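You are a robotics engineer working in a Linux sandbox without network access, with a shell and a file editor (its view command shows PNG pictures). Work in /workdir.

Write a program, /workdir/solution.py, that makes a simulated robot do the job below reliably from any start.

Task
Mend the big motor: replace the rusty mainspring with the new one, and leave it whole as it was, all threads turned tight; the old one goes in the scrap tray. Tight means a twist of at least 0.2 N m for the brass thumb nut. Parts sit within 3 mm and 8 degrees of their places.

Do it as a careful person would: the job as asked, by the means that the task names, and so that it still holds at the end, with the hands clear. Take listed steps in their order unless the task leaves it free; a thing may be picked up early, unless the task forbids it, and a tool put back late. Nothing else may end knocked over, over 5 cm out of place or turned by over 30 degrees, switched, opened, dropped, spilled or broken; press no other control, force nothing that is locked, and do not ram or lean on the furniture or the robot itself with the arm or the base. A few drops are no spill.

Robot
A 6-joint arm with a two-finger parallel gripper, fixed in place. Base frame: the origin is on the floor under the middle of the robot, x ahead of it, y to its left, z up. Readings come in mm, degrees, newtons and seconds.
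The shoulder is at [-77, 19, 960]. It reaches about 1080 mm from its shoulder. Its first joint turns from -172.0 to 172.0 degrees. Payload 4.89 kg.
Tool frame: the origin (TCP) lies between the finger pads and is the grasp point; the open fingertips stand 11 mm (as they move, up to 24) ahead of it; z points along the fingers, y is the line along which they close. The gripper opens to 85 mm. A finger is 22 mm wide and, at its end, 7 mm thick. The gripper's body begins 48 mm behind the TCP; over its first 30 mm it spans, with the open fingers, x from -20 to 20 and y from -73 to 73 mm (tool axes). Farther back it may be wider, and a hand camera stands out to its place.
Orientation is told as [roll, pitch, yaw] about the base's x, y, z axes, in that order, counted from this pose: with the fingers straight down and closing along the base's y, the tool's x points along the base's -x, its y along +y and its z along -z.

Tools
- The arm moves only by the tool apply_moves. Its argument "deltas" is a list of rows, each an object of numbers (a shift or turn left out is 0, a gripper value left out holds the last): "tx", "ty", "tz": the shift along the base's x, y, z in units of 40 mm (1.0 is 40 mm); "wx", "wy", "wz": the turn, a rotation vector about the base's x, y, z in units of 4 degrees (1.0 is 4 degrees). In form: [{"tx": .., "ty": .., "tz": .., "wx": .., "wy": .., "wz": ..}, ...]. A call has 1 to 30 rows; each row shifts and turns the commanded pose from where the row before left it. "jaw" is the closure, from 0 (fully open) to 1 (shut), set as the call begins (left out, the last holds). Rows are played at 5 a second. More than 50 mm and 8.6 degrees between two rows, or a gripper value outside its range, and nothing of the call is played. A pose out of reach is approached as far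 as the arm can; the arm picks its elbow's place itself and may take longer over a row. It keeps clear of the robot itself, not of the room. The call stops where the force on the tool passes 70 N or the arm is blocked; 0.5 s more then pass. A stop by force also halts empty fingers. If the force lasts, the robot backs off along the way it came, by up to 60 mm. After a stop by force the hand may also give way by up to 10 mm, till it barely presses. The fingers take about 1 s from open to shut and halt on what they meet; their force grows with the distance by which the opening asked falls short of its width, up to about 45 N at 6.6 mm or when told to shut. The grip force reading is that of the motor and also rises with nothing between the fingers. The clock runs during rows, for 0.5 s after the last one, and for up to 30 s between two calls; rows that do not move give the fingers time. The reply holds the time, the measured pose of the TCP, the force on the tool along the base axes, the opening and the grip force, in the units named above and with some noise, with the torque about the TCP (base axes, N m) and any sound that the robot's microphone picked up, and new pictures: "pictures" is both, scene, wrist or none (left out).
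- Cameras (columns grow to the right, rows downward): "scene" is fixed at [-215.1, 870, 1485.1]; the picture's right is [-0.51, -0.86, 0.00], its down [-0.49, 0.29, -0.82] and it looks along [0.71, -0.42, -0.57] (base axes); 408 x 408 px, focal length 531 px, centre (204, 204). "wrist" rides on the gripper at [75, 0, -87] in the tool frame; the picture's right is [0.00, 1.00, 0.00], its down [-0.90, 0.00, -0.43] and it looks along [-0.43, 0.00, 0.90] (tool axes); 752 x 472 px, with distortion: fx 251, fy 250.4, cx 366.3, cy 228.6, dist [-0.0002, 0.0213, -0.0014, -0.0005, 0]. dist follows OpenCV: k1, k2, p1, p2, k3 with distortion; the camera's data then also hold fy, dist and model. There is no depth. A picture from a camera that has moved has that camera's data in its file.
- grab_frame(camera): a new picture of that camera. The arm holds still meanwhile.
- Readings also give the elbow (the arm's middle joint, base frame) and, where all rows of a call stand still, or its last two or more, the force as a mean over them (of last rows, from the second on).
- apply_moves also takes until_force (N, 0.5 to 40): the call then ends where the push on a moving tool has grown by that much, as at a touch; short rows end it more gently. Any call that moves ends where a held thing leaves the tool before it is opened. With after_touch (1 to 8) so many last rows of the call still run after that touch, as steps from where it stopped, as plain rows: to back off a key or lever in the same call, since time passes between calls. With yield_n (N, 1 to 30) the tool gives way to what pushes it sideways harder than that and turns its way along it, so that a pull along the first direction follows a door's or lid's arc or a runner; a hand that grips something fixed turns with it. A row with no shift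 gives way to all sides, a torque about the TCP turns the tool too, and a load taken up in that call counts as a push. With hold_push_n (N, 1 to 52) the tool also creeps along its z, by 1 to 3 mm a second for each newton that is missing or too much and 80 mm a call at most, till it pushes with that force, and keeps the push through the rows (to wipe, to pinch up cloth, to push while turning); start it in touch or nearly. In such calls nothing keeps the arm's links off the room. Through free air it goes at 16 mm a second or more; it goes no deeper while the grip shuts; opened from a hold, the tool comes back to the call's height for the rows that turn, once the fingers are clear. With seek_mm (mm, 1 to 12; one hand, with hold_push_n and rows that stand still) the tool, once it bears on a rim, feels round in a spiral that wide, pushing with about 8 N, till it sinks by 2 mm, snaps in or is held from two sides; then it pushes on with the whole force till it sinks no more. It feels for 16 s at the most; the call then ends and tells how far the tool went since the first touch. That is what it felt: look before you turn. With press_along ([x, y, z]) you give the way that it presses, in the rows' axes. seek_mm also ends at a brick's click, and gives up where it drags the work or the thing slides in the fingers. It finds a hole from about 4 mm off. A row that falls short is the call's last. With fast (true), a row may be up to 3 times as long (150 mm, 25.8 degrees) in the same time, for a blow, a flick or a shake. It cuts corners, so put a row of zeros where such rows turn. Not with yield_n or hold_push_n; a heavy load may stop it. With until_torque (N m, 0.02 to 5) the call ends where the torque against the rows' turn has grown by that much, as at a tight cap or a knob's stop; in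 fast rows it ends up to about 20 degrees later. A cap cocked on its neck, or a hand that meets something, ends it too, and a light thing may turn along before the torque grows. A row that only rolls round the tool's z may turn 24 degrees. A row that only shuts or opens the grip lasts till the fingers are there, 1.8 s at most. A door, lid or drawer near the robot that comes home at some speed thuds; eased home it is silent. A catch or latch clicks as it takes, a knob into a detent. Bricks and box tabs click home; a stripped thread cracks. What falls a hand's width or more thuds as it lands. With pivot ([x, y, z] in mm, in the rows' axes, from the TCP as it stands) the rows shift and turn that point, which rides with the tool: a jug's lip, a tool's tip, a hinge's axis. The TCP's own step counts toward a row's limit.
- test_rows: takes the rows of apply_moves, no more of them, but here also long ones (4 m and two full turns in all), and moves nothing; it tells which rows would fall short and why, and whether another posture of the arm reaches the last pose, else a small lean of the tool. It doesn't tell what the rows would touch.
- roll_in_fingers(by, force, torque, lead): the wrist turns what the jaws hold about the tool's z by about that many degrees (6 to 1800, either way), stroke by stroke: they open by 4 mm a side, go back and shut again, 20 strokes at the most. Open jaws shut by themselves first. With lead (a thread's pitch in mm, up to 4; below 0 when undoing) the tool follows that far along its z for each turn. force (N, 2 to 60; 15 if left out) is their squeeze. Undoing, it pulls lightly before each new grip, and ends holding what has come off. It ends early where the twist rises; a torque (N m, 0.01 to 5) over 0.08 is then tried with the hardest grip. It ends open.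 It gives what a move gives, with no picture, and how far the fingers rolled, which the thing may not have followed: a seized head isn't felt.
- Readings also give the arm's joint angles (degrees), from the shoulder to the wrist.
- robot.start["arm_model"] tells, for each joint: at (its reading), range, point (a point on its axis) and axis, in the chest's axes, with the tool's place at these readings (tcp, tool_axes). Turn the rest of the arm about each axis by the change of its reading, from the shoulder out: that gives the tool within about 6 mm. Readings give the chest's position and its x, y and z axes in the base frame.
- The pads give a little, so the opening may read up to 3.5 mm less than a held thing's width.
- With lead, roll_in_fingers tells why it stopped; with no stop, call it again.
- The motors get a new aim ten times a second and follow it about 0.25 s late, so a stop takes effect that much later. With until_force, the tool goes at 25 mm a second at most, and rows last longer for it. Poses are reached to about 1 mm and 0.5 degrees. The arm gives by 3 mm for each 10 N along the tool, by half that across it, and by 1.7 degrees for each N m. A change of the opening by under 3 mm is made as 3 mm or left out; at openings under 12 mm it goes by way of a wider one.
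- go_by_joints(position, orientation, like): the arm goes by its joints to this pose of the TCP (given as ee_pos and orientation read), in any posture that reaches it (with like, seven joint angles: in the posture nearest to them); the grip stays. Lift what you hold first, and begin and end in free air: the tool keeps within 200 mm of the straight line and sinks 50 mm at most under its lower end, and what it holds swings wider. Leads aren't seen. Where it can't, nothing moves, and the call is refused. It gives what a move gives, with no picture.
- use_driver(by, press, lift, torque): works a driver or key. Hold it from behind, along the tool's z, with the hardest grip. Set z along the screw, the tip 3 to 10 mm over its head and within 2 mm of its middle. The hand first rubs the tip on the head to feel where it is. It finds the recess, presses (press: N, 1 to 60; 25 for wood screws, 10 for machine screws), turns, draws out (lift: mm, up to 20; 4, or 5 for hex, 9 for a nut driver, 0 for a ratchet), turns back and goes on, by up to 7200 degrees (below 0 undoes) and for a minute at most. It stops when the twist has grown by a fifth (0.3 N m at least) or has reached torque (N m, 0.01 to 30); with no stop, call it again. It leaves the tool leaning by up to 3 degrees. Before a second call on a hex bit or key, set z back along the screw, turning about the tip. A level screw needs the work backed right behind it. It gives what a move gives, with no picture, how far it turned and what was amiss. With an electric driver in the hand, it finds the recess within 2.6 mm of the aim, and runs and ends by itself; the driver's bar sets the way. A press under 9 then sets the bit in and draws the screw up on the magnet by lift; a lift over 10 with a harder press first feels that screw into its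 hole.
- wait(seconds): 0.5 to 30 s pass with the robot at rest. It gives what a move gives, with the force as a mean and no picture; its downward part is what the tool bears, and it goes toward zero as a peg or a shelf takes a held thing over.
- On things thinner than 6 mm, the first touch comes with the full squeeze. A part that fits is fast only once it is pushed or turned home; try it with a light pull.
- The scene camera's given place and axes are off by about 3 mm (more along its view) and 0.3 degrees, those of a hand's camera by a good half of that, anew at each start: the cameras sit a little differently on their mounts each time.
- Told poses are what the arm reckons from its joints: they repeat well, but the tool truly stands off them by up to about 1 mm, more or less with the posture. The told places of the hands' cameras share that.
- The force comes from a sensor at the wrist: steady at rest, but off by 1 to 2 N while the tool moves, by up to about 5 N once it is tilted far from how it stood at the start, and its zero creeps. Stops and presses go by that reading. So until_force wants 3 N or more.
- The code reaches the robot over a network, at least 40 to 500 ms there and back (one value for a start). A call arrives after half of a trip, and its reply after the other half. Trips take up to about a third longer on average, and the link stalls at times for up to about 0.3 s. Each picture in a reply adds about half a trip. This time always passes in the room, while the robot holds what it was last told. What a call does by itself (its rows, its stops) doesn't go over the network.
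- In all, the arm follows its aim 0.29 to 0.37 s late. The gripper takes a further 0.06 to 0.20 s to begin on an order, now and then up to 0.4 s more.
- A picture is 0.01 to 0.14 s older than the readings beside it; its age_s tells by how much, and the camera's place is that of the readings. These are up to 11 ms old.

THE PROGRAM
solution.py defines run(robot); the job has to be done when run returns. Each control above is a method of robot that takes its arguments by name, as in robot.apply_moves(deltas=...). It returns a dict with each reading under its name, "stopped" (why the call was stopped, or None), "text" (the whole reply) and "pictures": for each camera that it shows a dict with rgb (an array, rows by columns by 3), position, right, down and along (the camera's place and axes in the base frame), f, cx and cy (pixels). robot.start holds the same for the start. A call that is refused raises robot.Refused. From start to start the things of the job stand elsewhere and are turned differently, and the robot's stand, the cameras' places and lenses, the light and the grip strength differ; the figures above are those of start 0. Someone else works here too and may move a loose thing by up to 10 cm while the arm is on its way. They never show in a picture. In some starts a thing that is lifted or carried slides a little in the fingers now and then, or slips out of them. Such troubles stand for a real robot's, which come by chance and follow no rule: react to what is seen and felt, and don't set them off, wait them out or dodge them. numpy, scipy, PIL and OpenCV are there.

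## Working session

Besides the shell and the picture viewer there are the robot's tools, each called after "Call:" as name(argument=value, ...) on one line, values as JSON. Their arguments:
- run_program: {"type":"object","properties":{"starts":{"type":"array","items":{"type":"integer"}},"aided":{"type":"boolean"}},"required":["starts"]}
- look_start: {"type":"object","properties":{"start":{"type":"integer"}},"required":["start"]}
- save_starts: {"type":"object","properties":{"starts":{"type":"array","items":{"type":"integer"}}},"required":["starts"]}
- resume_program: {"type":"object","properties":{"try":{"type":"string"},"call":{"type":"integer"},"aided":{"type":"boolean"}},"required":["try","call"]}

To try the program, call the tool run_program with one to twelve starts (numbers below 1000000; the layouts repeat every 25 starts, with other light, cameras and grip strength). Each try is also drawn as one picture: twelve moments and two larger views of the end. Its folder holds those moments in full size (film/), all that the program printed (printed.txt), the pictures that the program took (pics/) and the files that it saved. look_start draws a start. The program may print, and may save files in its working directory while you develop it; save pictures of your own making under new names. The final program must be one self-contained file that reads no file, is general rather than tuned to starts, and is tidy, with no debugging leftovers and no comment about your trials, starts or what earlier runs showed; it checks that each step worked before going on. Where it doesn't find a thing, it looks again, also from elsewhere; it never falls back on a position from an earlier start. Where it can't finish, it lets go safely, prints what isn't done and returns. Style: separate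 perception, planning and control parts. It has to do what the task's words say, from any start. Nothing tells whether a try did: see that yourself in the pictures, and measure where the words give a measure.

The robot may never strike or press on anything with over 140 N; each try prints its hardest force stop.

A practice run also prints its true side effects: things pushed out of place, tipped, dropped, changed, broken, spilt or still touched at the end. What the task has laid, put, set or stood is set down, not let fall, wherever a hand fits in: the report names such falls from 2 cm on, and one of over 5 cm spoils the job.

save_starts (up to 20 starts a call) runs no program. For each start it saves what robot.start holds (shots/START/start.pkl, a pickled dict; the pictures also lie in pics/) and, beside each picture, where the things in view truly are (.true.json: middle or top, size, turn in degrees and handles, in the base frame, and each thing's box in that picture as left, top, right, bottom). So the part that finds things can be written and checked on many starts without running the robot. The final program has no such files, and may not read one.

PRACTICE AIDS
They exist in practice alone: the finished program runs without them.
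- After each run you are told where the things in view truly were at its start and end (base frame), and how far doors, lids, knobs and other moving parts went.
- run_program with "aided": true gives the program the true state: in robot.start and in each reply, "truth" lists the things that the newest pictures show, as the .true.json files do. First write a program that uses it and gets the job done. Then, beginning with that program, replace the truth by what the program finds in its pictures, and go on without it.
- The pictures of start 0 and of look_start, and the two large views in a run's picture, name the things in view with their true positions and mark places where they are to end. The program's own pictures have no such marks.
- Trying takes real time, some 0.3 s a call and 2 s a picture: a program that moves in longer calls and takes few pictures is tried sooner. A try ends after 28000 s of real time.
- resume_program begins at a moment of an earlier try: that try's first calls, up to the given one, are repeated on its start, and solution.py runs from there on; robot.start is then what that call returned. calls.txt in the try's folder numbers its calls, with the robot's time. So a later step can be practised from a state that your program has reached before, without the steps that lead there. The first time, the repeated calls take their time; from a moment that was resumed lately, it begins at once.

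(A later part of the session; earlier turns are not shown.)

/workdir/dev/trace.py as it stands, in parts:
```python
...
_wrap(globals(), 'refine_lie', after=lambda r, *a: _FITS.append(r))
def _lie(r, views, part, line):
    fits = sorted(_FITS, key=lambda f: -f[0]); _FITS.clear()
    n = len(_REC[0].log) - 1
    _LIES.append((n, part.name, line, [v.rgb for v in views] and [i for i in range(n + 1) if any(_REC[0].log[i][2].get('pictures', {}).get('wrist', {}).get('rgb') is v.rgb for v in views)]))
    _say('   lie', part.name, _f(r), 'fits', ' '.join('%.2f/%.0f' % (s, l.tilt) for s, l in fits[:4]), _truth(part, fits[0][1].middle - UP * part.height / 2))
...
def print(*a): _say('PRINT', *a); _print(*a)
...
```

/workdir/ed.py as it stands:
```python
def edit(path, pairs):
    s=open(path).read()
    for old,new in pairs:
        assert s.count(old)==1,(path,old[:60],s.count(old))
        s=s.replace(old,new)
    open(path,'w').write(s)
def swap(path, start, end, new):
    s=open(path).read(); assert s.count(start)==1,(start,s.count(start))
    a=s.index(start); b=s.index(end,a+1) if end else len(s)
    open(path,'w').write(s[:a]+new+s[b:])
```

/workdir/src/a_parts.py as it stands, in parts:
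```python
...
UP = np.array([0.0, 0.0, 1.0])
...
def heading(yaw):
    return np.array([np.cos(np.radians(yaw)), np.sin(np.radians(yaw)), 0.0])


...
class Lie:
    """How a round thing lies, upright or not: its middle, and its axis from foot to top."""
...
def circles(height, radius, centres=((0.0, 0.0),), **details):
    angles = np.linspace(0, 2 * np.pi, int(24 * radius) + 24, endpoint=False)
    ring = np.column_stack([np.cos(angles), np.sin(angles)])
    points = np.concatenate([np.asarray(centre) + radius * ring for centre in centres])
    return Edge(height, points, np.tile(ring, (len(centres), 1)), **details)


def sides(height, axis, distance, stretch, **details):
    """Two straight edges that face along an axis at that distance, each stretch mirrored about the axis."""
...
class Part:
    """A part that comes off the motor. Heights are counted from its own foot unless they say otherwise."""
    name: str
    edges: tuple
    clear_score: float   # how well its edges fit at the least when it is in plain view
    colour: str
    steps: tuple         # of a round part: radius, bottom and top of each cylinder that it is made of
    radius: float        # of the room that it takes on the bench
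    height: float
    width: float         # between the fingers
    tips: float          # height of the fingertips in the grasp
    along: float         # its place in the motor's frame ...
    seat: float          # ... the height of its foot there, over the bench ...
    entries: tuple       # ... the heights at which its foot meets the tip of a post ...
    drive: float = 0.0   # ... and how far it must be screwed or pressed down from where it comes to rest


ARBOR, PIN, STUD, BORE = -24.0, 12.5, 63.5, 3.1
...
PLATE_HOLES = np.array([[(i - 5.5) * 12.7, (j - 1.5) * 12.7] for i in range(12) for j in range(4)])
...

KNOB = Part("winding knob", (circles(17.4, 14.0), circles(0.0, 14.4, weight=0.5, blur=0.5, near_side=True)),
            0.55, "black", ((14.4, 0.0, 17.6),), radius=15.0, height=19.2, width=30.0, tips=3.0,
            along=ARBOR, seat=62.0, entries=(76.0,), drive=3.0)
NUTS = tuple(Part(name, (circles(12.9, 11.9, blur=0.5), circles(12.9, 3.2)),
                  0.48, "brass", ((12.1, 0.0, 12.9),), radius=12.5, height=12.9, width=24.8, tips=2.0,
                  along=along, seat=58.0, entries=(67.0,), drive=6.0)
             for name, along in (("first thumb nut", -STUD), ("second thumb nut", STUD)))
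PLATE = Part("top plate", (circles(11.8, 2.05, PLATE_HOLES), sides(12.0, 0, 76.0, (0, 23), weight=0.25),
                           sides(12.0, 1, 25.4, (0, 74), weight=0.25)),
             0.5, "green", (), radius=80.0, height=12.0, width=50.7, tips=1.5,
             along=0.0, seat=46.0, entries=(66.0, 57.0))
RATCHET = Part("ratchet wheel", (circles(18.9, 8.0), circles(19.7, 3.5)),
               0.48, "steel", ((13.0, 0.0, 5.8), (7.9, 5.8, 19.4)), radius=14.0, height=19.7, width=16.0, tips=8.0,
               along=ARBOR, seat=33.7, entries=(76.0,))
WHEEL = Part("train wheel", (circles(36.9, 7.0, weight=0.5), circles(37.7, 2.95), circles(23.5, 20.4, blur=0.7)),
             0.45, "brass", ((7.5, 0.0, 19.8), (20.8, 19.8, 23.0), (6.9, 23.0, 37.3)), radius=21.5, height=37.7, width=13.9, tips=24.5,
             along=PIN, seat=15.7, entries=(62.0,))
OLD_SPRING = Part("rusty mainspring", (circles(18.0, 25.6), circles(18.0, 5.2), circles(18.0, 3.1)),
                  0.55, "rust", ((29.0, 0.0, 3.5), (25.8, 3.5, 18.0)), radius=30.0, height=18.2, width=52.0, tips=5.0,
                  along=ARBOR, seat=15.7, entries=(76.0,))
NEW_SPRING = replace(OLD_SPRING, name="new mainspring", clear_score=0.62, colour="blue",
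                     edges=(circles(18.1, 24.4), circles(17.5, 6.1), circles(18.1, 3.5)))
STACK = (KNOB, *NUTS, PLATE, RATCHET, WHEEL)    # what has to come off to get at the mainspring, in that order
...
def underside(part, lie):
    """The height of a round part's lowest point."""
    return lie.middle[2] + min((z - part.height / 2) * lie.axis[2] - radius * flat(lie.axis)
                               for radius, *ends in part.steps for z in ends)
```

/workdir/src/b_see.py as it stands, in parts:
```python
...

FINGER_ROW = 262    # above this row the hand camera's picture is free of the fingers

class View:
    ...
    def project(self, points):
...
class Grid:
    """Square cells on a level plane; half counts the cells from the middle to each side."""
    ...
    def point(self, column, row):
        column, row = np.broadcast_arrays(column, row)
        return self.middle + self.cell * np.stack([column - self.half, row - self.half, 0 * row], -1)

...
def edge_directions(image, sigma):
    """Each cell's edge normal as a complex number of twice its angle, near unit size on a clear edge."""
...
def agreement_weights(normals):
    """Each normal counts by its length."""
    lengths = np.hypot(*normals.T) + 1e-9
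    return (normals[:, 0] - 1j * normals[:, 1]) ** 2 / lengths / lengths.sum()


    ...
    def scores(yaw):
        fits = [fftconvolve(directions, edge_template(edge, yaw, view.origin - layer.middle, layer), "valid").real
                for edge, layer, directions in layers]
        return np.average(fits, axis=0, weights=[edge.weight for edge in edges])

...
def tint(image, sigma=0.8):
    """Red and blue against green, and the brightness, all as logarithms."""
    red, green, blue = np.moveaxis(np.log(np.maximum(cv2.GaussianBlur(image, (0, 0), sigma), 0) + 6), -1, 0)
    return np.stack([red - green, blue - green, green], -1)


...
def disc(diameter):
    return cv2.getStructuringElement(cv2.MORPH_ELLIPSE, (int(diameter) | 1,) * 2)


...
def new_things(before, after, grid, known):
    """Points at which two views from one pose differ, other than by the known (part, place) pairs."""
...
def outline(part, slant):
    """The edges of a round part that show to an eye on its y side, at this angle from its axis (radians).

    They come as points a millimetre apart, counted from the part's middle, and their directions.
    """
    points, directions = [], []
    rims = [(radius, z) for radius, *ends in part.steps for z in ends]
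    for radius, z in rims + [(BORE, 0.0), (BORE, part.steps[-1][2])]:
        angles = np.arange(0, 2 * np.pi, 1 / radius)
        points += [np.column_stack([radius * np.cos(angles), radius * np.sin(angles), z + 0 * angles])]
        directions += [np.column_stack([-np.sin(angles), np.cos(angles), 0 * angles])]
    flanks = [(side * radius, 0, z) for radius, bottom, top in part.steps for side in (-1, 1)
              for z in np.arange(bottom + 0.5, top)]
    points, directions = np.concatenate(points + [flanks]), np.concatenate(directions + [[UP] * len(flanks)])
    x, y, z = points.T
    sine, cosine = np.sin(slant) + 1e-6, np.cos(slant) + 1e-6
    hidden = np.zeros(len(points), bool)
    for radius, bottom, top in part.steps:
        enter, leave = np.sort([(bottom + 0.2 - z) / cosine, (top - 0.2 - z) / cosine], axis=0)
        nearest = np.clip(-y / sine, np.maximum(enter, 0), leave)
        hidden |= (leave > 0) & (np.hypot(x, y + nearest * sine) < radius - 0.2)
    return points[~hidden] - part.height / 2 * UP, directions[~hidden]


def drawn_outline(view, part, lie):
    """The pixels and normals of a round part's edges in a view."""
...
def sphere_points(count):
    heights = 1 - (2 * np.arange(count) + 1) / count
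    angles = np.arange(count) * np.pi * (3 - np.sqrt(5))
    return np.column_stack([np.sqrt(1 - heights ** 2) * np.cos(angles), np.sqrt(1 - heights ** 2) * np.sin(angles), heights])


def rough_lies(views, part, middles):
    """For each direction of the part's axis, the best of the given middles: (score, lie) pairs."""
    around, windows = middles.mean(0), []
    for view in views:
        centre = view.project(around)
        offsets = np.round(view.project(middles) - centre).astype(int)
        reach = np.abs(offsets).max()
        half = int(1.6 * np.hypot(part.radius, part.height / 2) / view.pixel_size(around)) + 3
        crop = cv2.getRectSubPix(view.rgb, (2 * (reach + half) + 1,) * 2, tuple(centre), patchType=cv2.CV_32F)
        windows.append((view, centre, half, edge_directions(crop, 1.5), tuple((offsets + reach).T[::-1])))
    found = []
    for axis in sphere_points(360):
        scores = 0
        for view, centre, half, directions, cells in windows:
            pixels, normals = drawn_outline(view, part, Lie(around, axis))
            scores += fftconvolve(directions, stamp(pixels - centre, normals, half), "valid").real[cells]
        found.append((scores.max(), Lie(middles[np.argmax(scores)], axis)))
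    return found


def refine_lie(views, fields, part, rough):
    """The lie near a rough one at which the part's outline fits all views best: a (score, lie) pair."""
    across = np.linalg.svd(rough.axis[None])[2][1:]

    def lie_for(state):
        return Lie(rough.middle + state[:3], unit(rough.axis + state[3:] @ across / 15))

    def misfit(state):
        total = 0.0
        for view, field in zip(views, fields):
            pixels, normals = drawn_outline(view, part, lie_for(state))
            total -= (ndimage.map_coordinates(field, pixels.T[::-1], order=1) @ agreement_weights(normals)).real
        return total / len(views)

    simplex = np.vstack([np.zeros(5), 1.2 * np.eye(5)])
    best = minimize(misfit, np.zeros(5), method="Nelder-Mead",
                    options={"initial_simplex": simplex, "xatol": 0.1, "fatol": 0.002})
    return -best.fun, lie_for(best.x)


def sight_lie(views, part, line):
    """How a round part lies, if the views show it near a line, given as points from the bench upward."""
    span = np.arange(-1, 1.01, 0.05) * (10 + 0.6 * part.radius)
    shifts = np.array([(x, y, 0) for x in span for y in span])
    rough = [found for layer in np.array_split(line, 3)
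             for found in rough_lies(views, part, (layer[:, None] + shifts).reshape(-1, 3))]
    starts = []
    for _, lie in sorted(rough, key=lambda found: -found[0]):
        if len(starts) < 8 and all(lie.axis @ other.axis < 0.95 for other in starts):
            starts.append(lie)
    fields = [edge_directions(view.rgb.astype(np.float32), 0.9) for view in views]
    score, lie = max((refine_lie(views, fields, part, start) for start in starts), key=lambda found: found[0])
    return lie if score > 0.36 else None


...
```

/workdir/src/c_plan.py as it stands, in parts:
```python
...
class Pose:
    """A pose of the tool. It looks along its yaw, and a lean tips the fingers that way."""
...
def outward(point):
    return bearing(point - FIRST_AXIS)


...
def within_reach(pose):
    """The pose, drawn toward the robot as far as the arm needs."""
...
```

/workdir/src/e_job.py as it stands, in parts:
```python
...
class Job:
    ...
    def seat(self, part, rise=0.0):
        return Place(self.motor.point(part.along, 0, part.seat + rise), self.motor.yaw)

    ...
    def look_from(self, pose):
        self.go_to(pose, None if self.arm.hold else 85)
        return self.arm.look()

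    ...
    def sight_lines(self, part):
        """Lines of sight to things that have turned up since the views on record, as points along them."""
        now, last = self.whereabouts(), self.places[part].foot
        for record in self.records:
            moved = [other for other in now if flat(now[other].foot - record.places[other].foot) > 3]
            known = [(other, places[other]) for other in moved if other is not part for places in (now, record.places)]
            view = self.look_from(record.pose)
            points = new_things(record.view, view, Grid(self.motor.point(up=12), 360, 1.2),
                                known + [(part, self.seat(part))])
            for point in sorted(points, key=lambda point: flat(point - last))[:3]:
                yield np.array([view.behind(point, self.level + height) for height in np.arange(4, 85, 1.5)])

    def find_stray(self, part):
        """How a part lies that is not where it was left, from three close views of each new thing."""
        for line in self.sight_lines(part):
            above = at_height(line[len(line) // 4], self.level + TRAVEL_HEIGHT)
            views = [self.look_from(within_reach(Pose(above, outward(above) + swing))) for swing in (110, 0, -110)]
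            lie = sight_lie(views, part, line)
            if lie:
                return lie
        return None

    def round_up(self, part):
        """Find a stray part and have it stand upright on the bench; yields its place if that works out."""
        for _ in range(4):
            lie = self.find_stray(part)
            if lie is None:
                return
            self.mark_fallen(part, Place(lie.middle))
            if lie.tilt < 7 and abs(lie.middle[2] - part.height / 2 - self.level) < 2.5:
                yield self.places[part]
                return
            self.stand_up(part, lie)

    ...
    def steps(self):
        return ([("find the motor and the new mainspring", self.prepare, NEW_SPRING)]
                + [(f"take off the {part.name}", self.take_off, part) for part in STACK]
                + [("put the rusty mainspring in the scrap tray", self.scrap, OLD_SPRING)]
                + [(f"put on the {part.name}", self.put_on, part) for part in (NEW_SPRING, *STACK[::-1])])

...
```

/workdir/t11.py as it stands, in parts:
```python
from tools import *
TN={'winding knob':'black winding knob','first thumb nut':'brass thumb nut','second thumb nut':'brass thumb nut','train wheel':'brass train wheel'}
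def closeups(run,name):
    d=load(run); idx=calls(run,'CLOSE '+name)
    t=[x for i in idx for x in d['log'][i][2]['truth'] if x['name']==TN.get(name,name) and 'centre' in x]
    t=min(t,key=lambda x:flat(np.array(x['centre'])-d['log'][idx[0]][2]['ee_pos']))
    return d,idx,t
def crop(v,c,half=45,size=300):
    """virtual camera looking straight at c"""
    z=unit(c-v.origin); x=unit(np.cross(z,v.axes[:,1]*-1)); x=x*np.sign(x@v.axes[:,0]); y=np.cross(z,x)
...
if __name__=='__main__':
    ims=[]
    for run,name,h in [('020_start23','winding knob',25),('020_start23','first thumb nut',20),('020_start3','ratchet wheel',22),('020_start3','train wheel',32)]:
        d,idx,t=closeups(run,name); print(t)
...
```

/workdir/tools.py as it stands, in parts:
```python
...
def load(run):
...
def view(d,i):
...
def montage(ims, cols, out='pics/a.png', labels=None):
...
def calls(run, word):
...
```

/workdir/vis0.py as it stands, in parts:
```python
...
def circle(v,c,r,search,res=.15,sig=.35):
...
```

View /workdir/pics/a.png

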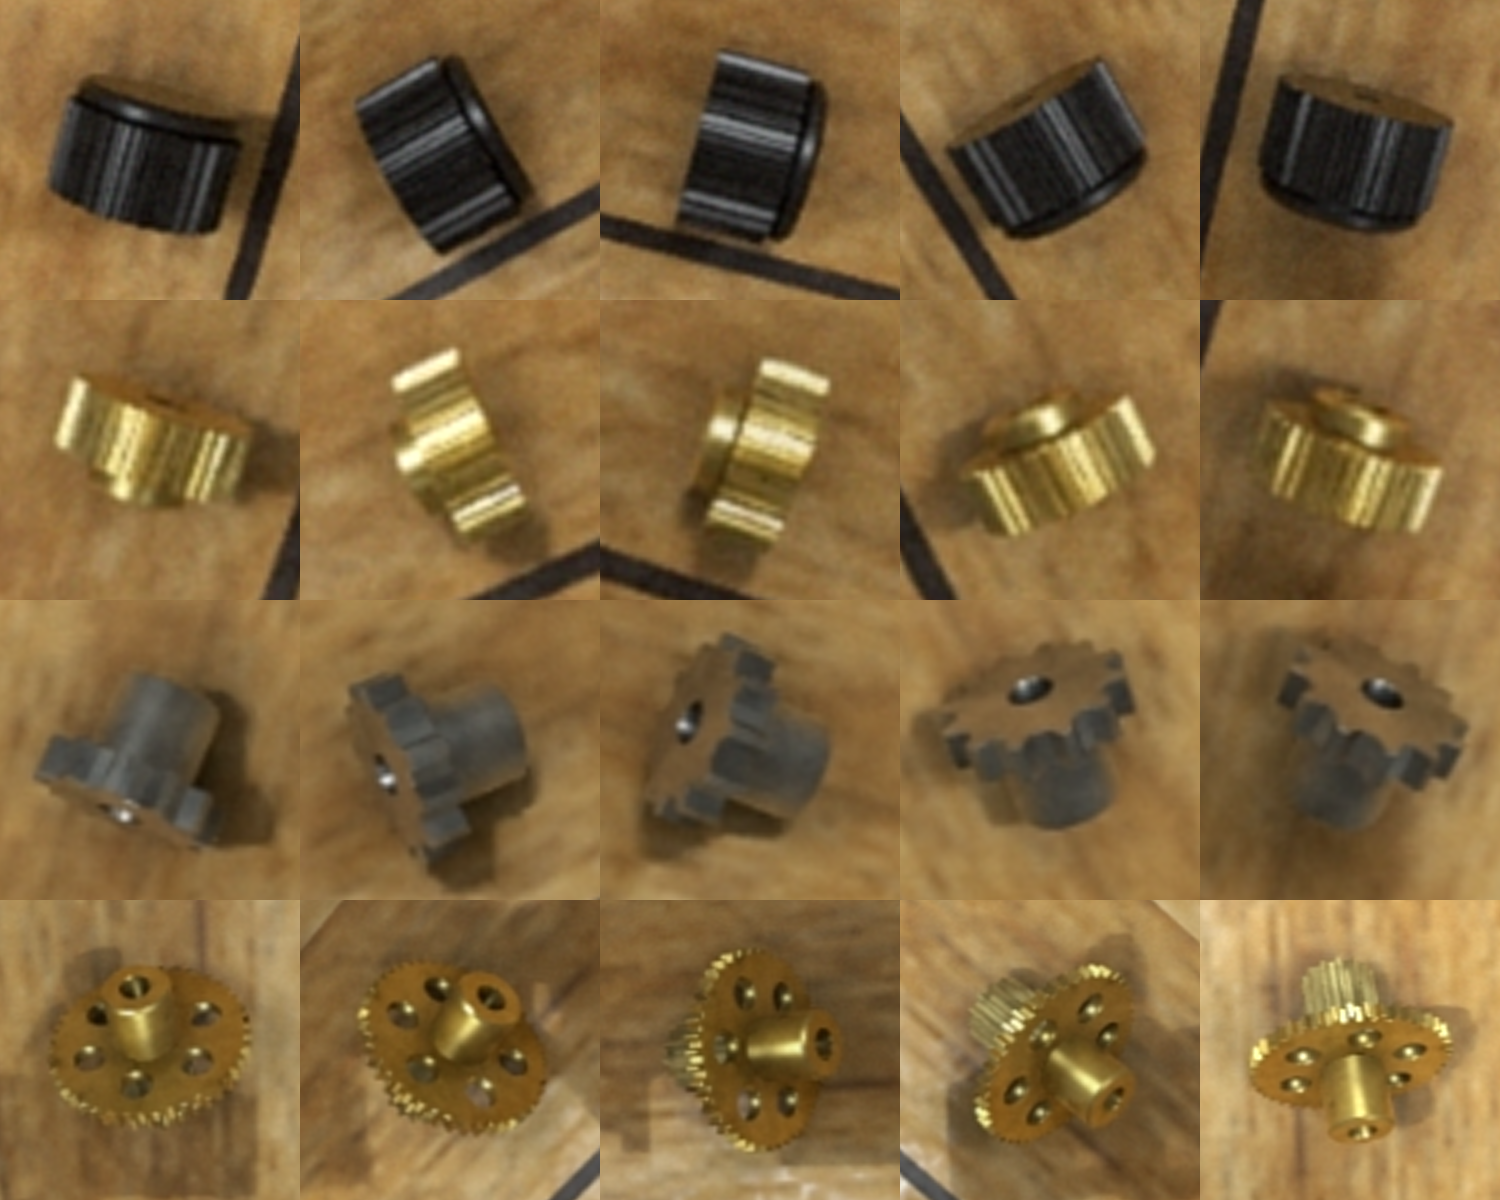

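```bash
cd /workdir && cat > t12.py <<'EOF'
from t11 import *
cases={'winding knob':(KNOB,[('020_start23',)],lambda p:((p[0],0,p[1]),(p[2],p[1],p[3])),[14.7,15.5,13.6,18.8]),
'first thumb nut':(NUTS[0],[('020_start23',),('020_start3',)],lambda p:((p[0],0,p[1]),(p[2],p[1],p[3])),[6.5,4.3,12.2,12.9]),
'ratchet wheel':(RATCHET,[('020_start3',)],lambda p:((p[0],0,p[1]),(p[2],p[1],p[3])),[13,5.8,7.9,19.4]),
'train wheel':(WHEEL,[('020_start3',),('020_start23',)],lambda p:((p[0],0,p[1]),(p[2],p[1],p[3]),(p[4],p[3],p[5])),[7.5,19.8,20.8,23,6.9,37.3])}
ims=[]
for name,(part,runs,mk,p0) in cases.items():
    data=[]
    for run, in runs:
        d,idx,t=closeups(run,name)
        lie3=[l for l in d['lies'] if l[1]==name][0]
        vs=[view(d,i) for i in idx+lie3[3]]; fs=[edge_directions(v.rgb.astype(np.float32),0.9) for v in vs]
        P=replace(part,steps=mk(p0)); c=np.array(t['centre']); tl=np.radians(t['tilt'])
        best=max((refine_lie(vs,fs,P,Lie(c,np.sin(tl)*heading(a)+np.cos(tl)*UP)) for a in range(0,360,30)),key=lambda f:f[0])
        data.append([vs,fs,best[1],c]); print(name,'%.3f'%best[0],(best[1].middle-c).round(1),round(best[1].tilt),t['tilt'])
    def score(p):
        P=replace(part,steps=mk(p)); s=0
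        for vs,fs,lie,c in data:
            for v,f in zip(vs,fs):
                px,n=drawn_outline(v,P,lie); s+=(ndimage.map_coordinates(f,px.T[::-1],order=1)@agreement_weights(n)).real/len(vs)/len(data)
        return -s
    p=np.array(p0,float)
    for it in range(3):
        r=minimize(score,p,method='Nelder-Mead',options={'initial_simplex':np.vstack([p,p+0.6*np.eye(len(p))]),'xatol':0.05,'fatol':0.001}); p=r.x
        for x in data: x[2]=refine_lie(x[0],x[1],replace(part,steps=mk(p)),x[2])[1]
    print('  ->',p.round(1),'%.3f'%-score(p),[( (x[2].middle-x[3]).round(1),round(x[2].tilt)) for x in data])
    vs,fs,lie,c=data[0]
    for v in vs[:5]:
        k=6; h=25; cc=v.project(c); hh=h*(1.6 if part is WHEEL else 1.15); k=300/(2*hh)
        M=np.array([[k,0,(hh-cc[0])*k],[0,k,(hh-cc[1])*k]]); im=cv2.warpAffine(v.rgb,M,(300,300),flags=cv2.INTER_CUBIC)
        for q in drawn_outline(v,replace(part,steps=mk(p)),lie)[0]: cv2.circle(im,tuple(np.round(M@np.r_[q,1]).astype(int)),1,(0,255,255),-1)
        ims.append(im)
montage(ims,5)
EOF
time python3 t12.py
```

```text
winding knob 0.562 [-0.1 -0.3  1.3] 89 90
  -> [14.6 15.1 13.2 19.1] 0.582 [(array([-0.1, -0.2,  1.3]), 90)]
first thumb nut 0.269 [-0.3 -0.4 -0.8] 90 90
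first thumb nut 0.298 [-0.4 -0.6 -0.6] 90 90
  -> [ 7.   4.  12.3 13.2] 0.309 [(array([-0.3, -0.4, -0.4]), 90), (array([-0.3, -0.7, -0.3]), 90)]
ratchet wheel 0.343 [-0.1 -1.1  0.6] 110 110
  -> [12.9  5.9  7.6 19.5] 0.347 [(array([ 0. , -1. ,  0.7]), 110)]
train wheel 0.357 [-0.   0.5 -0.1] 58 57
train wheel 0.354 [0.1 0.1 0.2] 57 57
  -> [ 7.9 19.5 20.9 23.2  6.8 37.3] 0.367 [(array([ 0. ,  0.5, -0.2]), 58), (array([ 0.1, -0. , -0. ]), 58)]
real	0m50.808s
user	0m49.757s
sys	0m0.238s
```

View /workdir/pics/a.png

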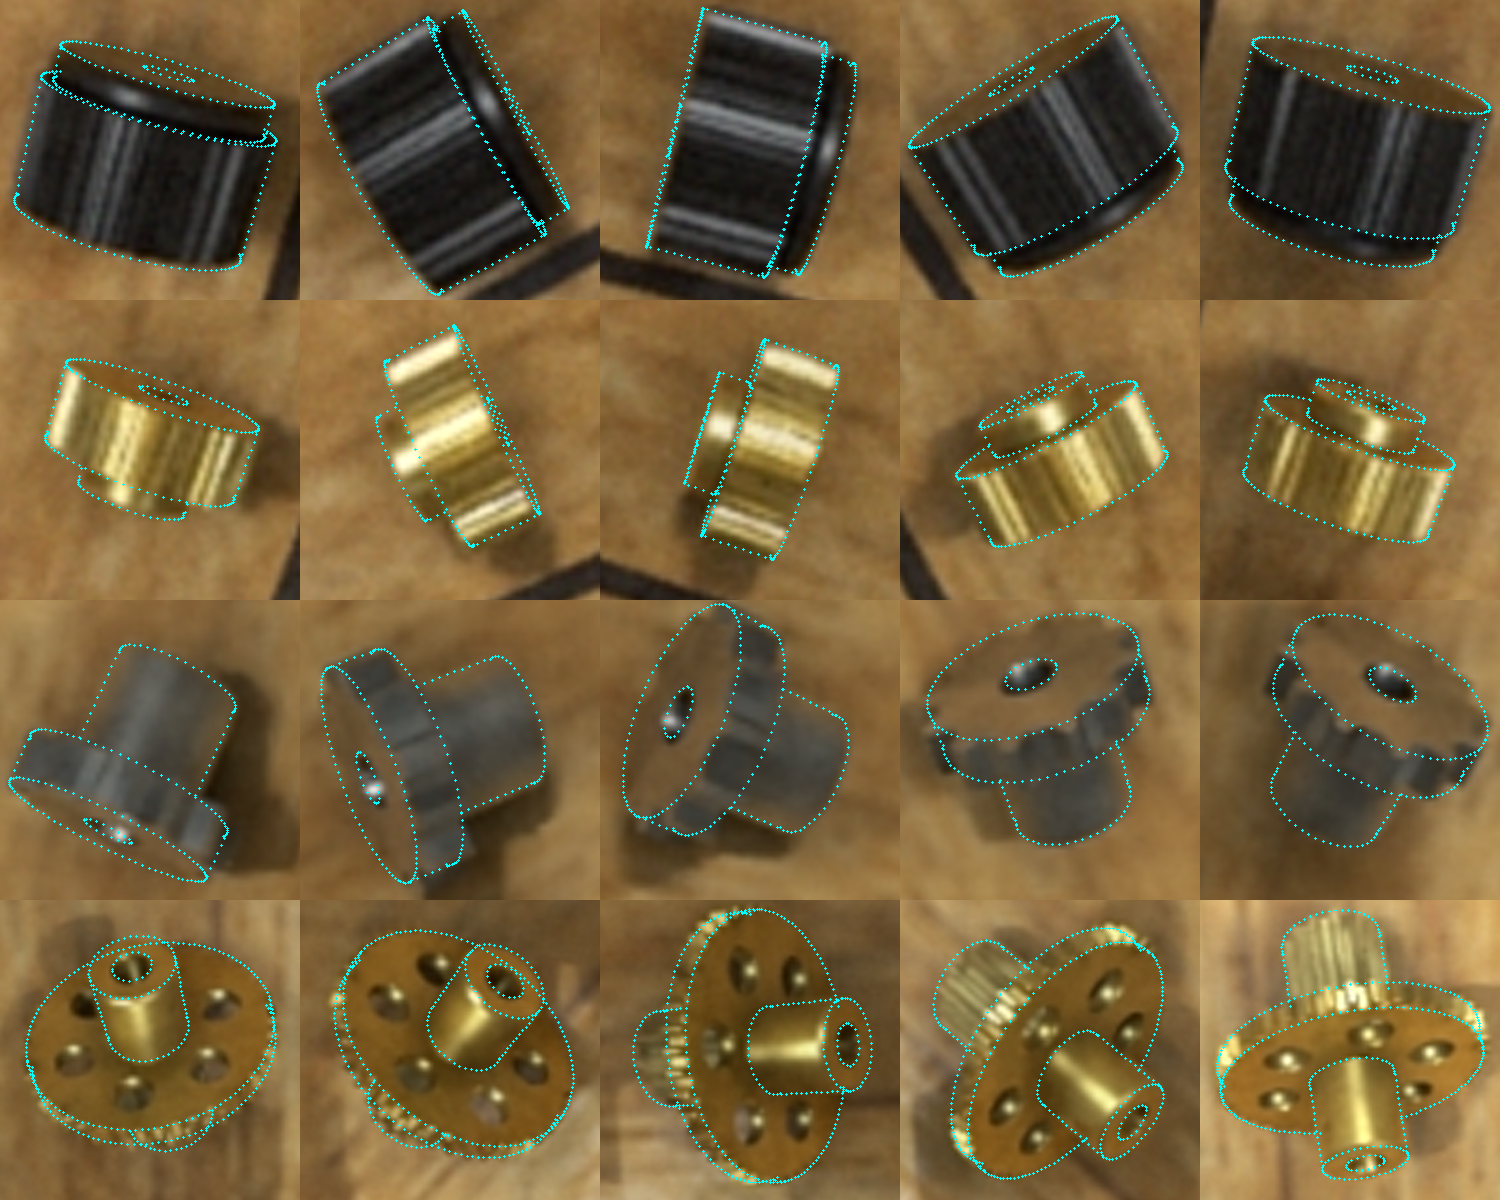

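```bash
cd /workdir && python3 - <<'EOF'
from ed import *
swap('src/a_parts.py', 'KNOB = Part("winding knob"', 'NEW_SPRING = replace', '''KNOB = Part("winding knob", (circles(17.4, 14.0), circles(0.0, 14.4, weight=0.5, blur=0.5, near_side=True)),
            clear_score=0.55, colour="black", steps=((14.6, 0.0, 15.1), (13.2, 15.1, 19.1)), bore_ends=(0.0,),
            radius=15.0, height=19.2, width=30.0, tips=3.0, along=ARBOR, seat=62.0, entries=(76.0,), drive=3.0)
NUTS = tuple(Part(name, (circles(12.9, 11.9, blur=0.5), circles(12.9, 3.2)),
                  clear_score=0.54, colour="brass", steps=((7.0, 0.0, 4.0), (12.3, 4.0, 13.0)), bore_ends=(0.0, 13.0),
                  radius=12.5, height=12.9, width=24.8, tips=2.0, along=along, seat=58.0, entries=(67.0,), drive=6.0)
             for name, along in (("first thumb nut", -STUD), ("second thumb nut", STUD)))
PLATE = Part("top plate", (circles(11.8, 2.05, PLATE_HOLES), sides(12.0, 0, 76.0, (0, 23), weight=0.25),
                           sides(12.0, 1, 25.4, (0, 74), weight=0.25)),
             clear_score=0.5, colour="green", steps=(), bore_ends=(),
             radius=80.0, height=12.0, width=50.7, tips=1.5, along=0.0, seat=46.0, entries=(66.0, 57.0))
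RATCHET = Part("ratchet wheel", (circles(18.9, 8.0), circles(19.7, 3.5)),
               clear_score=0.48, colour="steel", steps=((12.9, 0.0, 5.9), (7.7, 5.9, 19.5)), bore_ends=(0.0, 19.5),
               radius=14.0, height=19.7, width=16.0, tips=8.0, along=ARBOR, seat=33.7, entries=(76.0,))
WHEEL = Part("train wheel", (circles(36.9, 7.0, weight=0.5), circles(37.7, 2.95), circles(23.5, 20.4, blur=0.7)),
             clear_score=0.45, colour="brass", steps=((7.9, 0.0, 19.5), (20.9, 19.5, 23.2), (6.8, 23.2, 37.3)),
             bore_ends=(0.0, 37.3),
             radius=21.5, height=37.7, width=13.9, tips=24.5, along=PIN, seat=15.7, entries=(62.0,))
OLD_SPRING = Part("rusty mainspring", (circles(18.0, 25.6), circles(18.0, 5.2), circles(18.0, 3.1)),
                  clear_score=0.55, colour="rust", steps=((29.0, 0.0, 3.5), (25.8, 3.5, 18.0)), bore_ends=(0.0, 18.0),
                  radius=30.0, height=18.2, width=52.0, tips=5.0, along=ARBOR, seat=15.7, entries=(76.0,))
''')
edit('src/a_parts.py', [("""    steps: tuple         # of a round part: radius, bottom and top of each cylinder that it is made of
""", """    steps: tuple         # of a round part: radius, bottom and top of each cylinder that it is made of ...
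    bore_ends: tuple     # ... and the heights at which its bore shows
""")])
edit('src/b_see.py', [("rims + [(BORE, 0.0), (BORE, part.steps[-1][2])]:", "rims + [(BORE, z) for z in part.bore_ends]:"),
("""    flanks = [(side * radius, 0, z) for radius, bottom, top in part.steps for side in (-1, 1)
              for z in np.arange(bottom + 0.5, top)]
""", """    flanks = [(radius * np.cos(angle), radius * np.sin(angle), z) for radius, bottom, top in part.steps
              for angle in np.linspace(0, np.pi, STREAKS) for z in np.arange(bottom + 0.5, top)]
"""),
("FINGER_ROW = 262 ", "STREAKS = 2\nFINGER_ROW = 262 ")])
EOF
cat > t13.py <<'EOF'
import tools, time
from t11 import *
def cases(runs):
    for run in runs:
        d=load(run)
        for k,(n,name,line,idx) in enumerate(d['lies']):
            part=[p for p in (*STACK,OLD_SPRING,NEW_SPRING) if p.name==name][0]
            t=[x for i in idx for x in d['log'][i][2]['truth'] if x['name']==TN.get(name,name) and 'centre' in x]
            t=min(t,key=lambda x:np.linalg.norm(line-np.array(x['centre']),axis=1).min()) if t else None
            if t and np.linalg.norm(line-np.array(t['centre']),axis=1).min()>30: t=None
            yield run,k,d,part,line,[view(d,i) for i in idx],t
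FITS=[]
_r=tools.refine_lie
def _rl(*a):
    r=_r(*a); FITS.append(r); return r
tools.refine_lie=_rl
def test(runs,only=None,skip_false=False):
    for run,k,d,part,line,vs,t in cases(runs):
        if only and k not in only or (skip_false and not t): continue
        FITS.clear(); t0=time.time(); r=tools.sight_lie(vs,part,line)
        f=sorted(FITS,key=lambda f:-f[0])
        print(run,k,part.name[:12],'true tilt',t and t['tilt'],'OK' if r else 'none',' | '.join('%.2f t%.0f %s u%.0f'%(s,l.tilt,('e%.1f'%np.linalg.norm(l.middle-t['centre'])) if t else '',underside(part,l)-d['foot'][2]) for s,l in f[:4]),'%.0fs'%(time.time()-t0),flush=True)
if __name__=='__main__':
    tools.STREAKS=int(sys.argv[1])
    test(['020_start3','020_start23','019_start14']); test(['019_start19'],[0,1,3,5,6,7])
EOF
export OMP_NUM_THREADS=1; python3 t13.py 2 > o1 & python3 t13.py 6 > o2; wait; cat o1; echo; cat o2
```

```text
020_start3 0 first thumb  true tilt 90 none 0.31 t98 e35.6 u23 | 0.30 t68 e30.8 u19 | 0.27 t80 e3.8 u-3 | 0.25 t117 e38.5 u35 7s
020_start3 1 ratchet whee true tilt 110 OK 0.38 t111 e1.8 u1 | 0.30 t99 e23.4 u-7 | 0.28 t126 e5.2 u-6 | 0.26 t152 e9.4 u-10 7s
020_start3 2 train wheel true tilt 57 OK 0.41 t58 e0.4 u-2 | 0.41 t58 e0.2 u-1 | 0.30 t122 e5.1 u-2 | 0.27 t144 e8.6 u2 13s
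020_start3 3 new mainspri true tilt None OK 0.67 t179  u-0 | 0.67 t179  u-1 | 0.67 t175  u-2 | 0.66 t176  u-2 15s
020_start23 0 winding knob true tilt 90 OK 0.58 t89 e1.0 u-1 | 0.47 t102 e1.9 u-3 | 0.46 t155 e0.6 u-2 | 0.45 t23 e3.9 u-5 7s
020_start23 1 first thumb  true tilt 90 OK 0.36 t100 e25.9 u17 | 0.36 t70 e24.1 u18 | 0.33 t58 e60.6 u58 | 0.32 t94 e32.6 u28 6s
020_start23 2 train wheel true tilt 57 OK 0.36 t57 e0.4 u-2 | 0.28 t87 e24.2 u-8 | 0.27 t123 e4.6 u-3 | 0.24 t135 e9.2 u4 14s
020_start23 3 new mainspri true tilt None OK 0.61 t178  u-2 | 0.61 t177  u-2 | 0.61 t178  u-2 | 0.61 t178  u-2 17s
019_start14 0 winding knob true tilt 0 OK 0.67 t5 e1.4 u-1 | 0.67 t4 e1.3 u-1 | 0.67 t4 e1.3 u-1 | 0.67 t4 e1.3 u-1 9s
019_start19 0 first thumb  true tilt 0 OK 0.52 t7 e1.7 u-1 | 0.52 t8 e1.8 u-1 | 0.52 t4 e1.6 u-1 | 0.52 t7 e2.0 u-1 7s
019_start19 1 first thumb  true tilt 90 OK 0.36 t75 e57.7 u44 | 0.34 t103 e52.8 u37 | 0.32 t78 e93.0 u66 | 0.30 t73 e97.6 u67 7s
019_start19 3 first thumb  true tilt None OK 0.38 t148  u8 | 0.37 t152  u8 | 0.37 t113  u-0 | 0.37 t158  u9 8s
019_start19 5 first thumb  true tilt None none 0.21 t96  u71 | 0.19 t86  u72 | 0.18 t100  u66 | 0.16 t74  u4 8s
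019_start19 6 first thumb  true tilt None none 0.23 t94  u-8 | 0.22 t86  u-8 | 0.21 t119  u46 | 0.19 t77  u-9 10s
019_start19 7 first thumb  true tilt None OK 0.38 t161  u1 | 0.38 t161  u1 | 0.37 t150  u0 | 0.37 t154  u0 6s

020_start3 0 first thumb  true tilt 90 none 0.32 t89 e0.7 u-0 | 0.26 t80 e2.5 u-1 | 0.23 t6 e7.4 u-1 | 0.23 t19 e4.0 u2 7s
020_start3 1 ratchet whee true tilt 110 none 0.32 t111 e2.1 u0 | 0.28 t167 e11.2 u-12 | 0.23 t160 e5.1 u-7 | 0.21 t161 e5.8 u-6 8s
020_start3 2 train wheel true tilt 57 none 0.36 t57 e0.3 u-1 | 0.28 t143 e8.5 u2 | 0.28 t123 e5.2 u-2 | 0.23 t33 e6.0 u-2 14s
020_start3 3 new mainspri true tilt None OK 0.65 t179  u-1 | 0.65 t179  u-1 | 0.65 t179  u-2 | 0.65 t176  u-2 15s
020_start23 0 winding knob true tilt 90 OK 0.48 t89 e1.3 u-0 | 0.42 t21 e3.2 u-4 | 0.41 t15 e3.0 u-3 | 0.41 t13 e3.1 u-2 9s
020_start23 1 first thumb  true tilt 90 none 0.29 t89 e1.4 u-1 | 0.24 t64 e58.3 u53 | 0.24 t81 e4.9 u-4 | 0.22 t30 e6.8 u0 7s
020_start23 2 train wheel true tilt 57 none 0.32 t57 e0.3 u-2 | 0.32 t56 e0.2 u-2 | 0.25 t49 e3.9 u-7 | 0.25 t141 e7.8 u1 17s
020_start23 3 new mainspri true tilt None OK 0.59 t177  u-2 | 0.59 t177  u-2 | 0.59 t178  u-2 | 0.59 t177  u-2 18s
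019_start14 0 winding knob true tilt 0 OK 0.62 t4 e1.5 u-1 | 0.62 t4 e1.3 u-1 | 0.62 t4 e1.4 u-1 | 0.62 t3 e1.2 u-1 10s
019_start19 0 first thumb  true tilt 0 OK 0.47 t5 e1.6 u-1 | 0.47 t3 e1.5 u-0 | 0.47 t4 e1.2 u-1 | 0.43 t13 e2.1 u-2 9s
019_start19 1 first thumb  true tilt 90 none 0.23 t78 e3.0 u-2 | 0.22 t10 e6.5 u-2 | 0.21 t20 e6.9 u-4 | 0.20 t23 e5.4 u-1 8s
019_start19 3 first thumb  true tilt None none 0.35 t150  u9 | 0.35 t150  u9 | 0.35 t148  u9 | 0.35 t148  u9 8s
019_start19 5 first thumb  true tilt None none 0.15 t53  u8 | 0.15 t25  u7 | 0.15 t35  u7 | 0.14 t72  u3 9s
019_start19 6 first thumb  true tilt None none 0.18 t63  u68 | 0.18 t65  u71 | 0.18 t64  u71 | 0.14 t27  u73 9s
019_start19 7 first thumb  true tilt None none 0.35 t161  u1 | 0.34 t155  u1 | 0.33 t158  u1 | 0.32 t166  u3 7s
```

```bash
cd /workdir && python3 - <<'EOF'
from ed import *
edit('src/b_see.py', [("STREAKS = 2\n", ""), ("np.linspace(0, np.pi, STREAKS)", "np.linspace(0, np.pi, 6)"),
('''    They come as points a millimetre apart, counted from the part's middle, and their directions.
''', '''    They are its rims and the streaks of light along its flanks, and come as points a millimetre apart,
    counted from the part's middle, with their directions.
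'''),
("""    return np.column_stack([np.sqrt(1 - heights ** 2) * np.cos(angles), np.sqrt(1 - heights ** 2) * np.sin(angles), heights])
""", """    radii = np.sqrt(1 - heights ** 2)
    return np.column_stack([radii * np.cos(angles), radii * np.sin(angles), heights])


def support(part, lie, level):
    \"\"\"How likely a lie is: most of all where the part rests on the bench, least where it is sunk into it.\"\"\"
    gap = underside(part, lie) - level
    return np.interp(gap, (-8, -2, 1.5, 5), (0.4, 1.0, 1.0, 0.85))
"""),
("def rough_lies(views, part, middles):", "def rough_lies(views, part, middles, level):"),
("""        found.append((scores.max(), Lie(middles[np.argmax(scores)], axis)))
""", """        scores *= support(part, Lie(middles, axis), level)
        found.append((scores.max(), Lie(middles[np.argmax(scores)], axis)))
"""),
("def refine_lie(views, fields, part, rough):", "def refine_lie(views, fields, part, rough, level):"),
("        return total / len(views)\n", "        return total / len(views) * support(part, lie_for(state), level)\n"),
("def sight_lie(views, part, line):", "def sight_lie(views, part, line, level):"),
("""    rough = [found for layer in np.array_split(line, 3)
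             for found in rough_lies(views, part, (layer[:, None] + shifts).reshape(-1, 3))]
""", """    rough = rough_lies(views, part, (line[:, None] + shifts).reshape(-1, 3), level)
"""),
("""    score, lie = max((refine_lie(views, fields, part, start) for start in starts), key=lambda found: found[0])
    return lie if score > 0.36 else None
""", """    score, lie = max((refine_lie(views, fields, part, start, level) for start in starts), key=lambda found: found[0])
    return lie if score > 0.19 else None
""")])
edit('src/a_parts.py', [("    return lie.middle[2] + min(", "    return lie.middle[..., 2] + min("),
("                               for radius, *ends in part.steps for z in ends)", "                                    for radius, *ends in part.steps for z in ends)")])
edit('src/e_job.py', [("""            known = [(other, places[other]) for other in moved if other is not part for places in (now, record.places)]
            view = self.look_from(record.pose)
            points = new_things(record.view, view, Grid(self.motor.point(up=12), 360, 1.2),
                                known + [(part, self.seat(part))])
""", """            known = [(other, record.places[other]) for other in (part, *moved)]
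            known += [(other, now[other]) for other in moved if other is not part]
            view = self.look_from(record.pose)
            points = new_things(record.view, view, Grid(self.motor.point(up=12), 360, 1.2), known)
"""),
("from three close views of each new thing", "from close views of each new thing"),
("""            views = [self.look_from(within_reach(Pose(above, outward(above) + swing))) for swing in (110, 0, -110)]
            lie = sight_lie(views, part, line)
""", """            poses = [within_reach(Pose(above, outward(above) + swing)) for swing in (120, 60, 0, -60, -120)]
            lie = sight_lie([self.look_from(pose) for pose in poses], part, line, self.level)
"""),
("if lie.tilt < 7 and", "if lie.tilt < 15 and")])
edit('dev/trace.py', [("def _lie(r, views, part, line):", "def _lie(r, views, part, line, level):")])
edit('t13.py', [("tools.sight_lie(vs,part,line)", "tools.sight_lie(vs,part,line,d['foot'][2])"), ("    tools.STREAKS=int(sys.argv[1])\n","")])
EOF
cat > t14.py <<'EOF'
from tools import *
d=load('019_start19'); lvl=d['foot'][2]
g=Grid(d['foot']+12*UP,360,1.2)
for a,b in ((28,108),(34,125),(26,147)):
    print([p.round().tolist() for p in new_things(view(d,a),view(d,b),g,[])])
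for run in ('020_start3','020_start23'):
    d=load(run); g=Grid(d['foot']+12*UP,360,1.2); s=calls(run,'survey')[2]
    for b in calls(run,'RECORD 1'): print(run,b,[p[:2].round().tolist() for p in new_things(view(d,s),view(d,b),g,[])])
EOF
export OMP_NUM_THREADS=1; python3 t13.py > o1 & python3 t14.py; wait; cat o1
```

```text
[[518.0, 634.0, 773.0], [414.0, 655.0, 773.0], [604.0, 675.0, 773.0]]
[[495.0, 632.0, 773.0], [413.0, 655.0, 773.0], [604.0, 674.0, 773.0]]
[[690.0, 483.0, 773.0], [624.0, 623.0, 773.0], [785.0, 646.0, 773.0], [927.0, 668.0, 773.0], [428.0, 764.0, 773.0], [569.0, 799.0, 773.0], [429.0, 780.0, 773.0], [304.0, 845.0, 773.0], [635.0, 822.0, 773.0], [849.0, 825.0, 773.0], [406.0, 841.0, 773.0], [374.0, 840.0, 773.0], [423.0, 861.0, 773.0], [807.0, 849.0, 773.0], [343.0, 906.0, 773.0], [556.0, 889.0, 773.0], [568.0, 969.0, 773.0], [289.0, 932.0, 773.0], [611.0, 923.0, 773.0], [430.0, 979.0, 773.0], [406.0, 1009.0, 773.0]]
020_start3 207 [[858.0, 396.0], [988.0, 452.0], [1011.0, 396.0], [787.0, 490.0], [606.0, 503.0], [702.0, 495.0], [960.0, 506.0], [919.0, 554.0], [737.0, 568.0], [908.0, 623.0], [521.0, 604.0], [473.0, 646.0], [562.0, 780.0], [954.0, 938.0], [857.0, 945.0]]
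020_start3 242 [[870.0, 394.0], [852.0, 404.0], [1000.0, 465.0], [958.0, 391.0], [606.0, 503.0], [796.0, 502.0], [960.0, 505.0], [736.0, 569.0], [904.0, 619.0], [474.0, 646.0], [430.0, 690.0], [562.0, 780.0], [864.0, 949.0]]
020_start3 281 [[859.0, 396.0], [990.0, 454.0], [1004.0, 399.0], [788.0, 491.0], [611.0, 493.0], [701.0, 495.0], [959.0, 505.0], [696.0, 534.0], [736.0, 568.0], [907.0, 621.0], [474.0, 646.0], [430.0, 690.0], [561.0, 780.0], [959.0, 940.0], [862.0, 946.0]]
020_start3 320 [[980.0, 437.0], [855.0, 401.0], [697.0, 423.0], [788.0, 487.0], [611.0, 493.0], [696.0, 515.0], [959.0, 507.0], [918.0, 554.0], [736.0, 568.0], [909.0, 625.0], [473.0, 646.0], [430.0, 690.0], [562.0, 780.0], [818.0, 783.0], [855.0, 864.0], [1039.0, 879.0], [954.0, 939.0], [860.0, 950.0]]
020_start23 206 [[680.0, 457.0], [748.0, 491.0], [465.0, 589.0], [426.0, 641.0], [522.0, 698.0]]
020_start23 249 [[681.0, 456.0], [748.0, 491.0], [465.0, 589.0], [426.0, 641.0], [387.0, 682.0], [836.0, 1011.0]]
020_start23 292 [[818.0, 305.0], [956.0, 321.0], [1007.0, 328.0], [891.0, 352.0], [773.0, 346.0], [683.0, 379.0], [981.0, 393.0], [680.0, 456.0], [426.0, 641.0], [502.0, 641.0], [387.0, 682.0], [839.0, 1011.0]]
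020_start23 332 [[866.0, 320.0], [683.0, 380.0], [594.0, 455.0], [681.0, 456.0], [520.0, 527.0], [426.0, 641.0], [502.0, 641.0], [387.0, 682.0]]
020_start3 0 first thumb  true tilt 90 OK 0.32 t90 e0.7 u-0 | 0.26 t80 e2.5 u-1 | 0.23 t15 e4.7 u2 | 0.19 t6 e5.2 u2 4s
020_start3 1 ratchet whee true tilt 110 OK 0.32 t111 e2.1 u0 | 0.21 t4 e2.9 u1 | 0.21 t4 e4.0 u1 | 0.20 t25 e4.6 u-1 4s
020_start3 2 train wheel true tilt 57 OK 0.35 t57 e0.2 u-1 | 0.35 t57 e0.2 u-1 | 0.28 t144 e8.2 u2 | 0.28 t144 e8.3 u2 8s
020_start3 3 new mainspri true tilt None OK 0.65 t179  u-0 | 0.65 t179  u-1 | 0.45 t20  u-1 | 0.45 t21  u-1 8s
020_start23 0 winding knob true tilt 90 OK 0.48 t89 e1.3 u-0 | 0.41 t15 e2.4 u-2 | 0.41 t11 e2.8 u-2 | 0.41 t8 e3.6 u-2 5s
020_start23 1 first thumb  true tilt 90 OK 0.29 t89 e1.2 u-1 | 0.24 t82 e3.0 u-2 | 0.22 t29 e6.8 u0 | 0.19 t36 e61.3 u61 4s
020_start23 2 train wheel true tilt 57 OK 0.31 t57 e0.5 u-2 | 0.25 t142 e8.3 u1 | 0.24 t138 e6.3 u-0 | 0.17 t9 e7.7 u0 8s
020_start23 3 new mainspri true tilt None OK 0.59 t177  u-2 | 0.59 t178  u-1 | 0.40 t18  u-0 | 0.39 t18  u-1 8s
019_start14 0 winding knob true tilt 0 OK 0.62 t3 e1.3 u-1 | 0.62 t4 e1.4 u-1 | 0.62 t5 e1.4 u-1 | 0.62 t2 e1.4 u-0 5s
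019_start19 0 first thumb  true tilt 0 OK 0.47 t4 e1.6 u-0 | 0.47 t5 e1.7 u-0 | 0.47 t3 e1.3 u-1 | 0.47 t6 e1.6 u-1 5s
019_start19 1 first thumb  true tilt 90 OK 0.22 t88 e1.3 u-1 | 0.19 t28 e4.8 u2 | 0.18 t6 e5.9 u0 | 0.18 t38 e5.3 u2 5s
019_start19 3 first thumb  true tilt None OK 0.30 t150  u9 | 0.29 t148  u9 | 0.29 t158  u9 | 0.28 t158  u8 5s
019_start19 5 first thumb  true tilt None none 0.13 t95  u-1 | 0.13 t29  u8 | 0.12 t51  u9 | 0.12 t123  u-2 6s
019_start19 6 first thumb  true tilt None none 0.16 t63  u68 | 0.16 t62  u68 | 0.13 t30  u70 | 0.11 t41  u72 9s
019_start19 7 first thumb  true tilt None OK 0.34 t154  u1 | 0.32 t159  u1 | 0.20 t30  u-0 | 0.20 t44  u1 5s
```

```bash
cd /workdir && cat > t15.py <<'EOF'
from tools import *
ims=[]
for run,k in (('020_start3',0),('020_start23',2)):
    d=load(run); s=calls(run,'survey')[2]; b=calls(run,'RECORD 1')[k]
    A,B=view(d,s),view(d,b)
    for i in (s,b): r=d['log'][i][2]; print(r['ee_pos'],r['orientation'],r['joint angles'],r['pictures']['wrist'].get('age_s'),r['pictures']['wrist']['rgb'].mean().round(1))
    old,new=(tint(v.rgb.astype(np.float32)) for v in (A,B)); new-=np.median(new-old,axis=(0,1))
    ex=np.maximum(new-cv2.dilate(old,disc(5)),cv2.erode(old,disc(5))-new).clip(0)/(0.07,0.14,0.5)
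    ims+=[B.rgb,ex*128]
montage(ims,2)
EOF
python3 t15.py
```

```text
[604.5, 644.3, 1020.0] [-0.3, 0.0, 49.4] [40.7, 54.2, 0.0, 28.0, 82.2, 90.3, -8.6] 0.039 100.1
[603.5, 643.9, 1020.3] [0.3, -0.3, 50.2] [40.6, 53.6, 0.0, 29.2, 82.9, 89.7, -9.6] 0.047 104.2
[603.3, 575.0, 1020.8] [-0.1, 0.2, 46.4] [36.9, 42.8, 0.0, 48.4, 91.0, 90.1, -9.4] 0.025 109.8
[604.1, 575.0, 1020.9] [0.3, 0.0, 46.9] [36.8, 42.7, 0.0, 48.6, 91.3, 89.8, -10.2] 0.026 94.5
```

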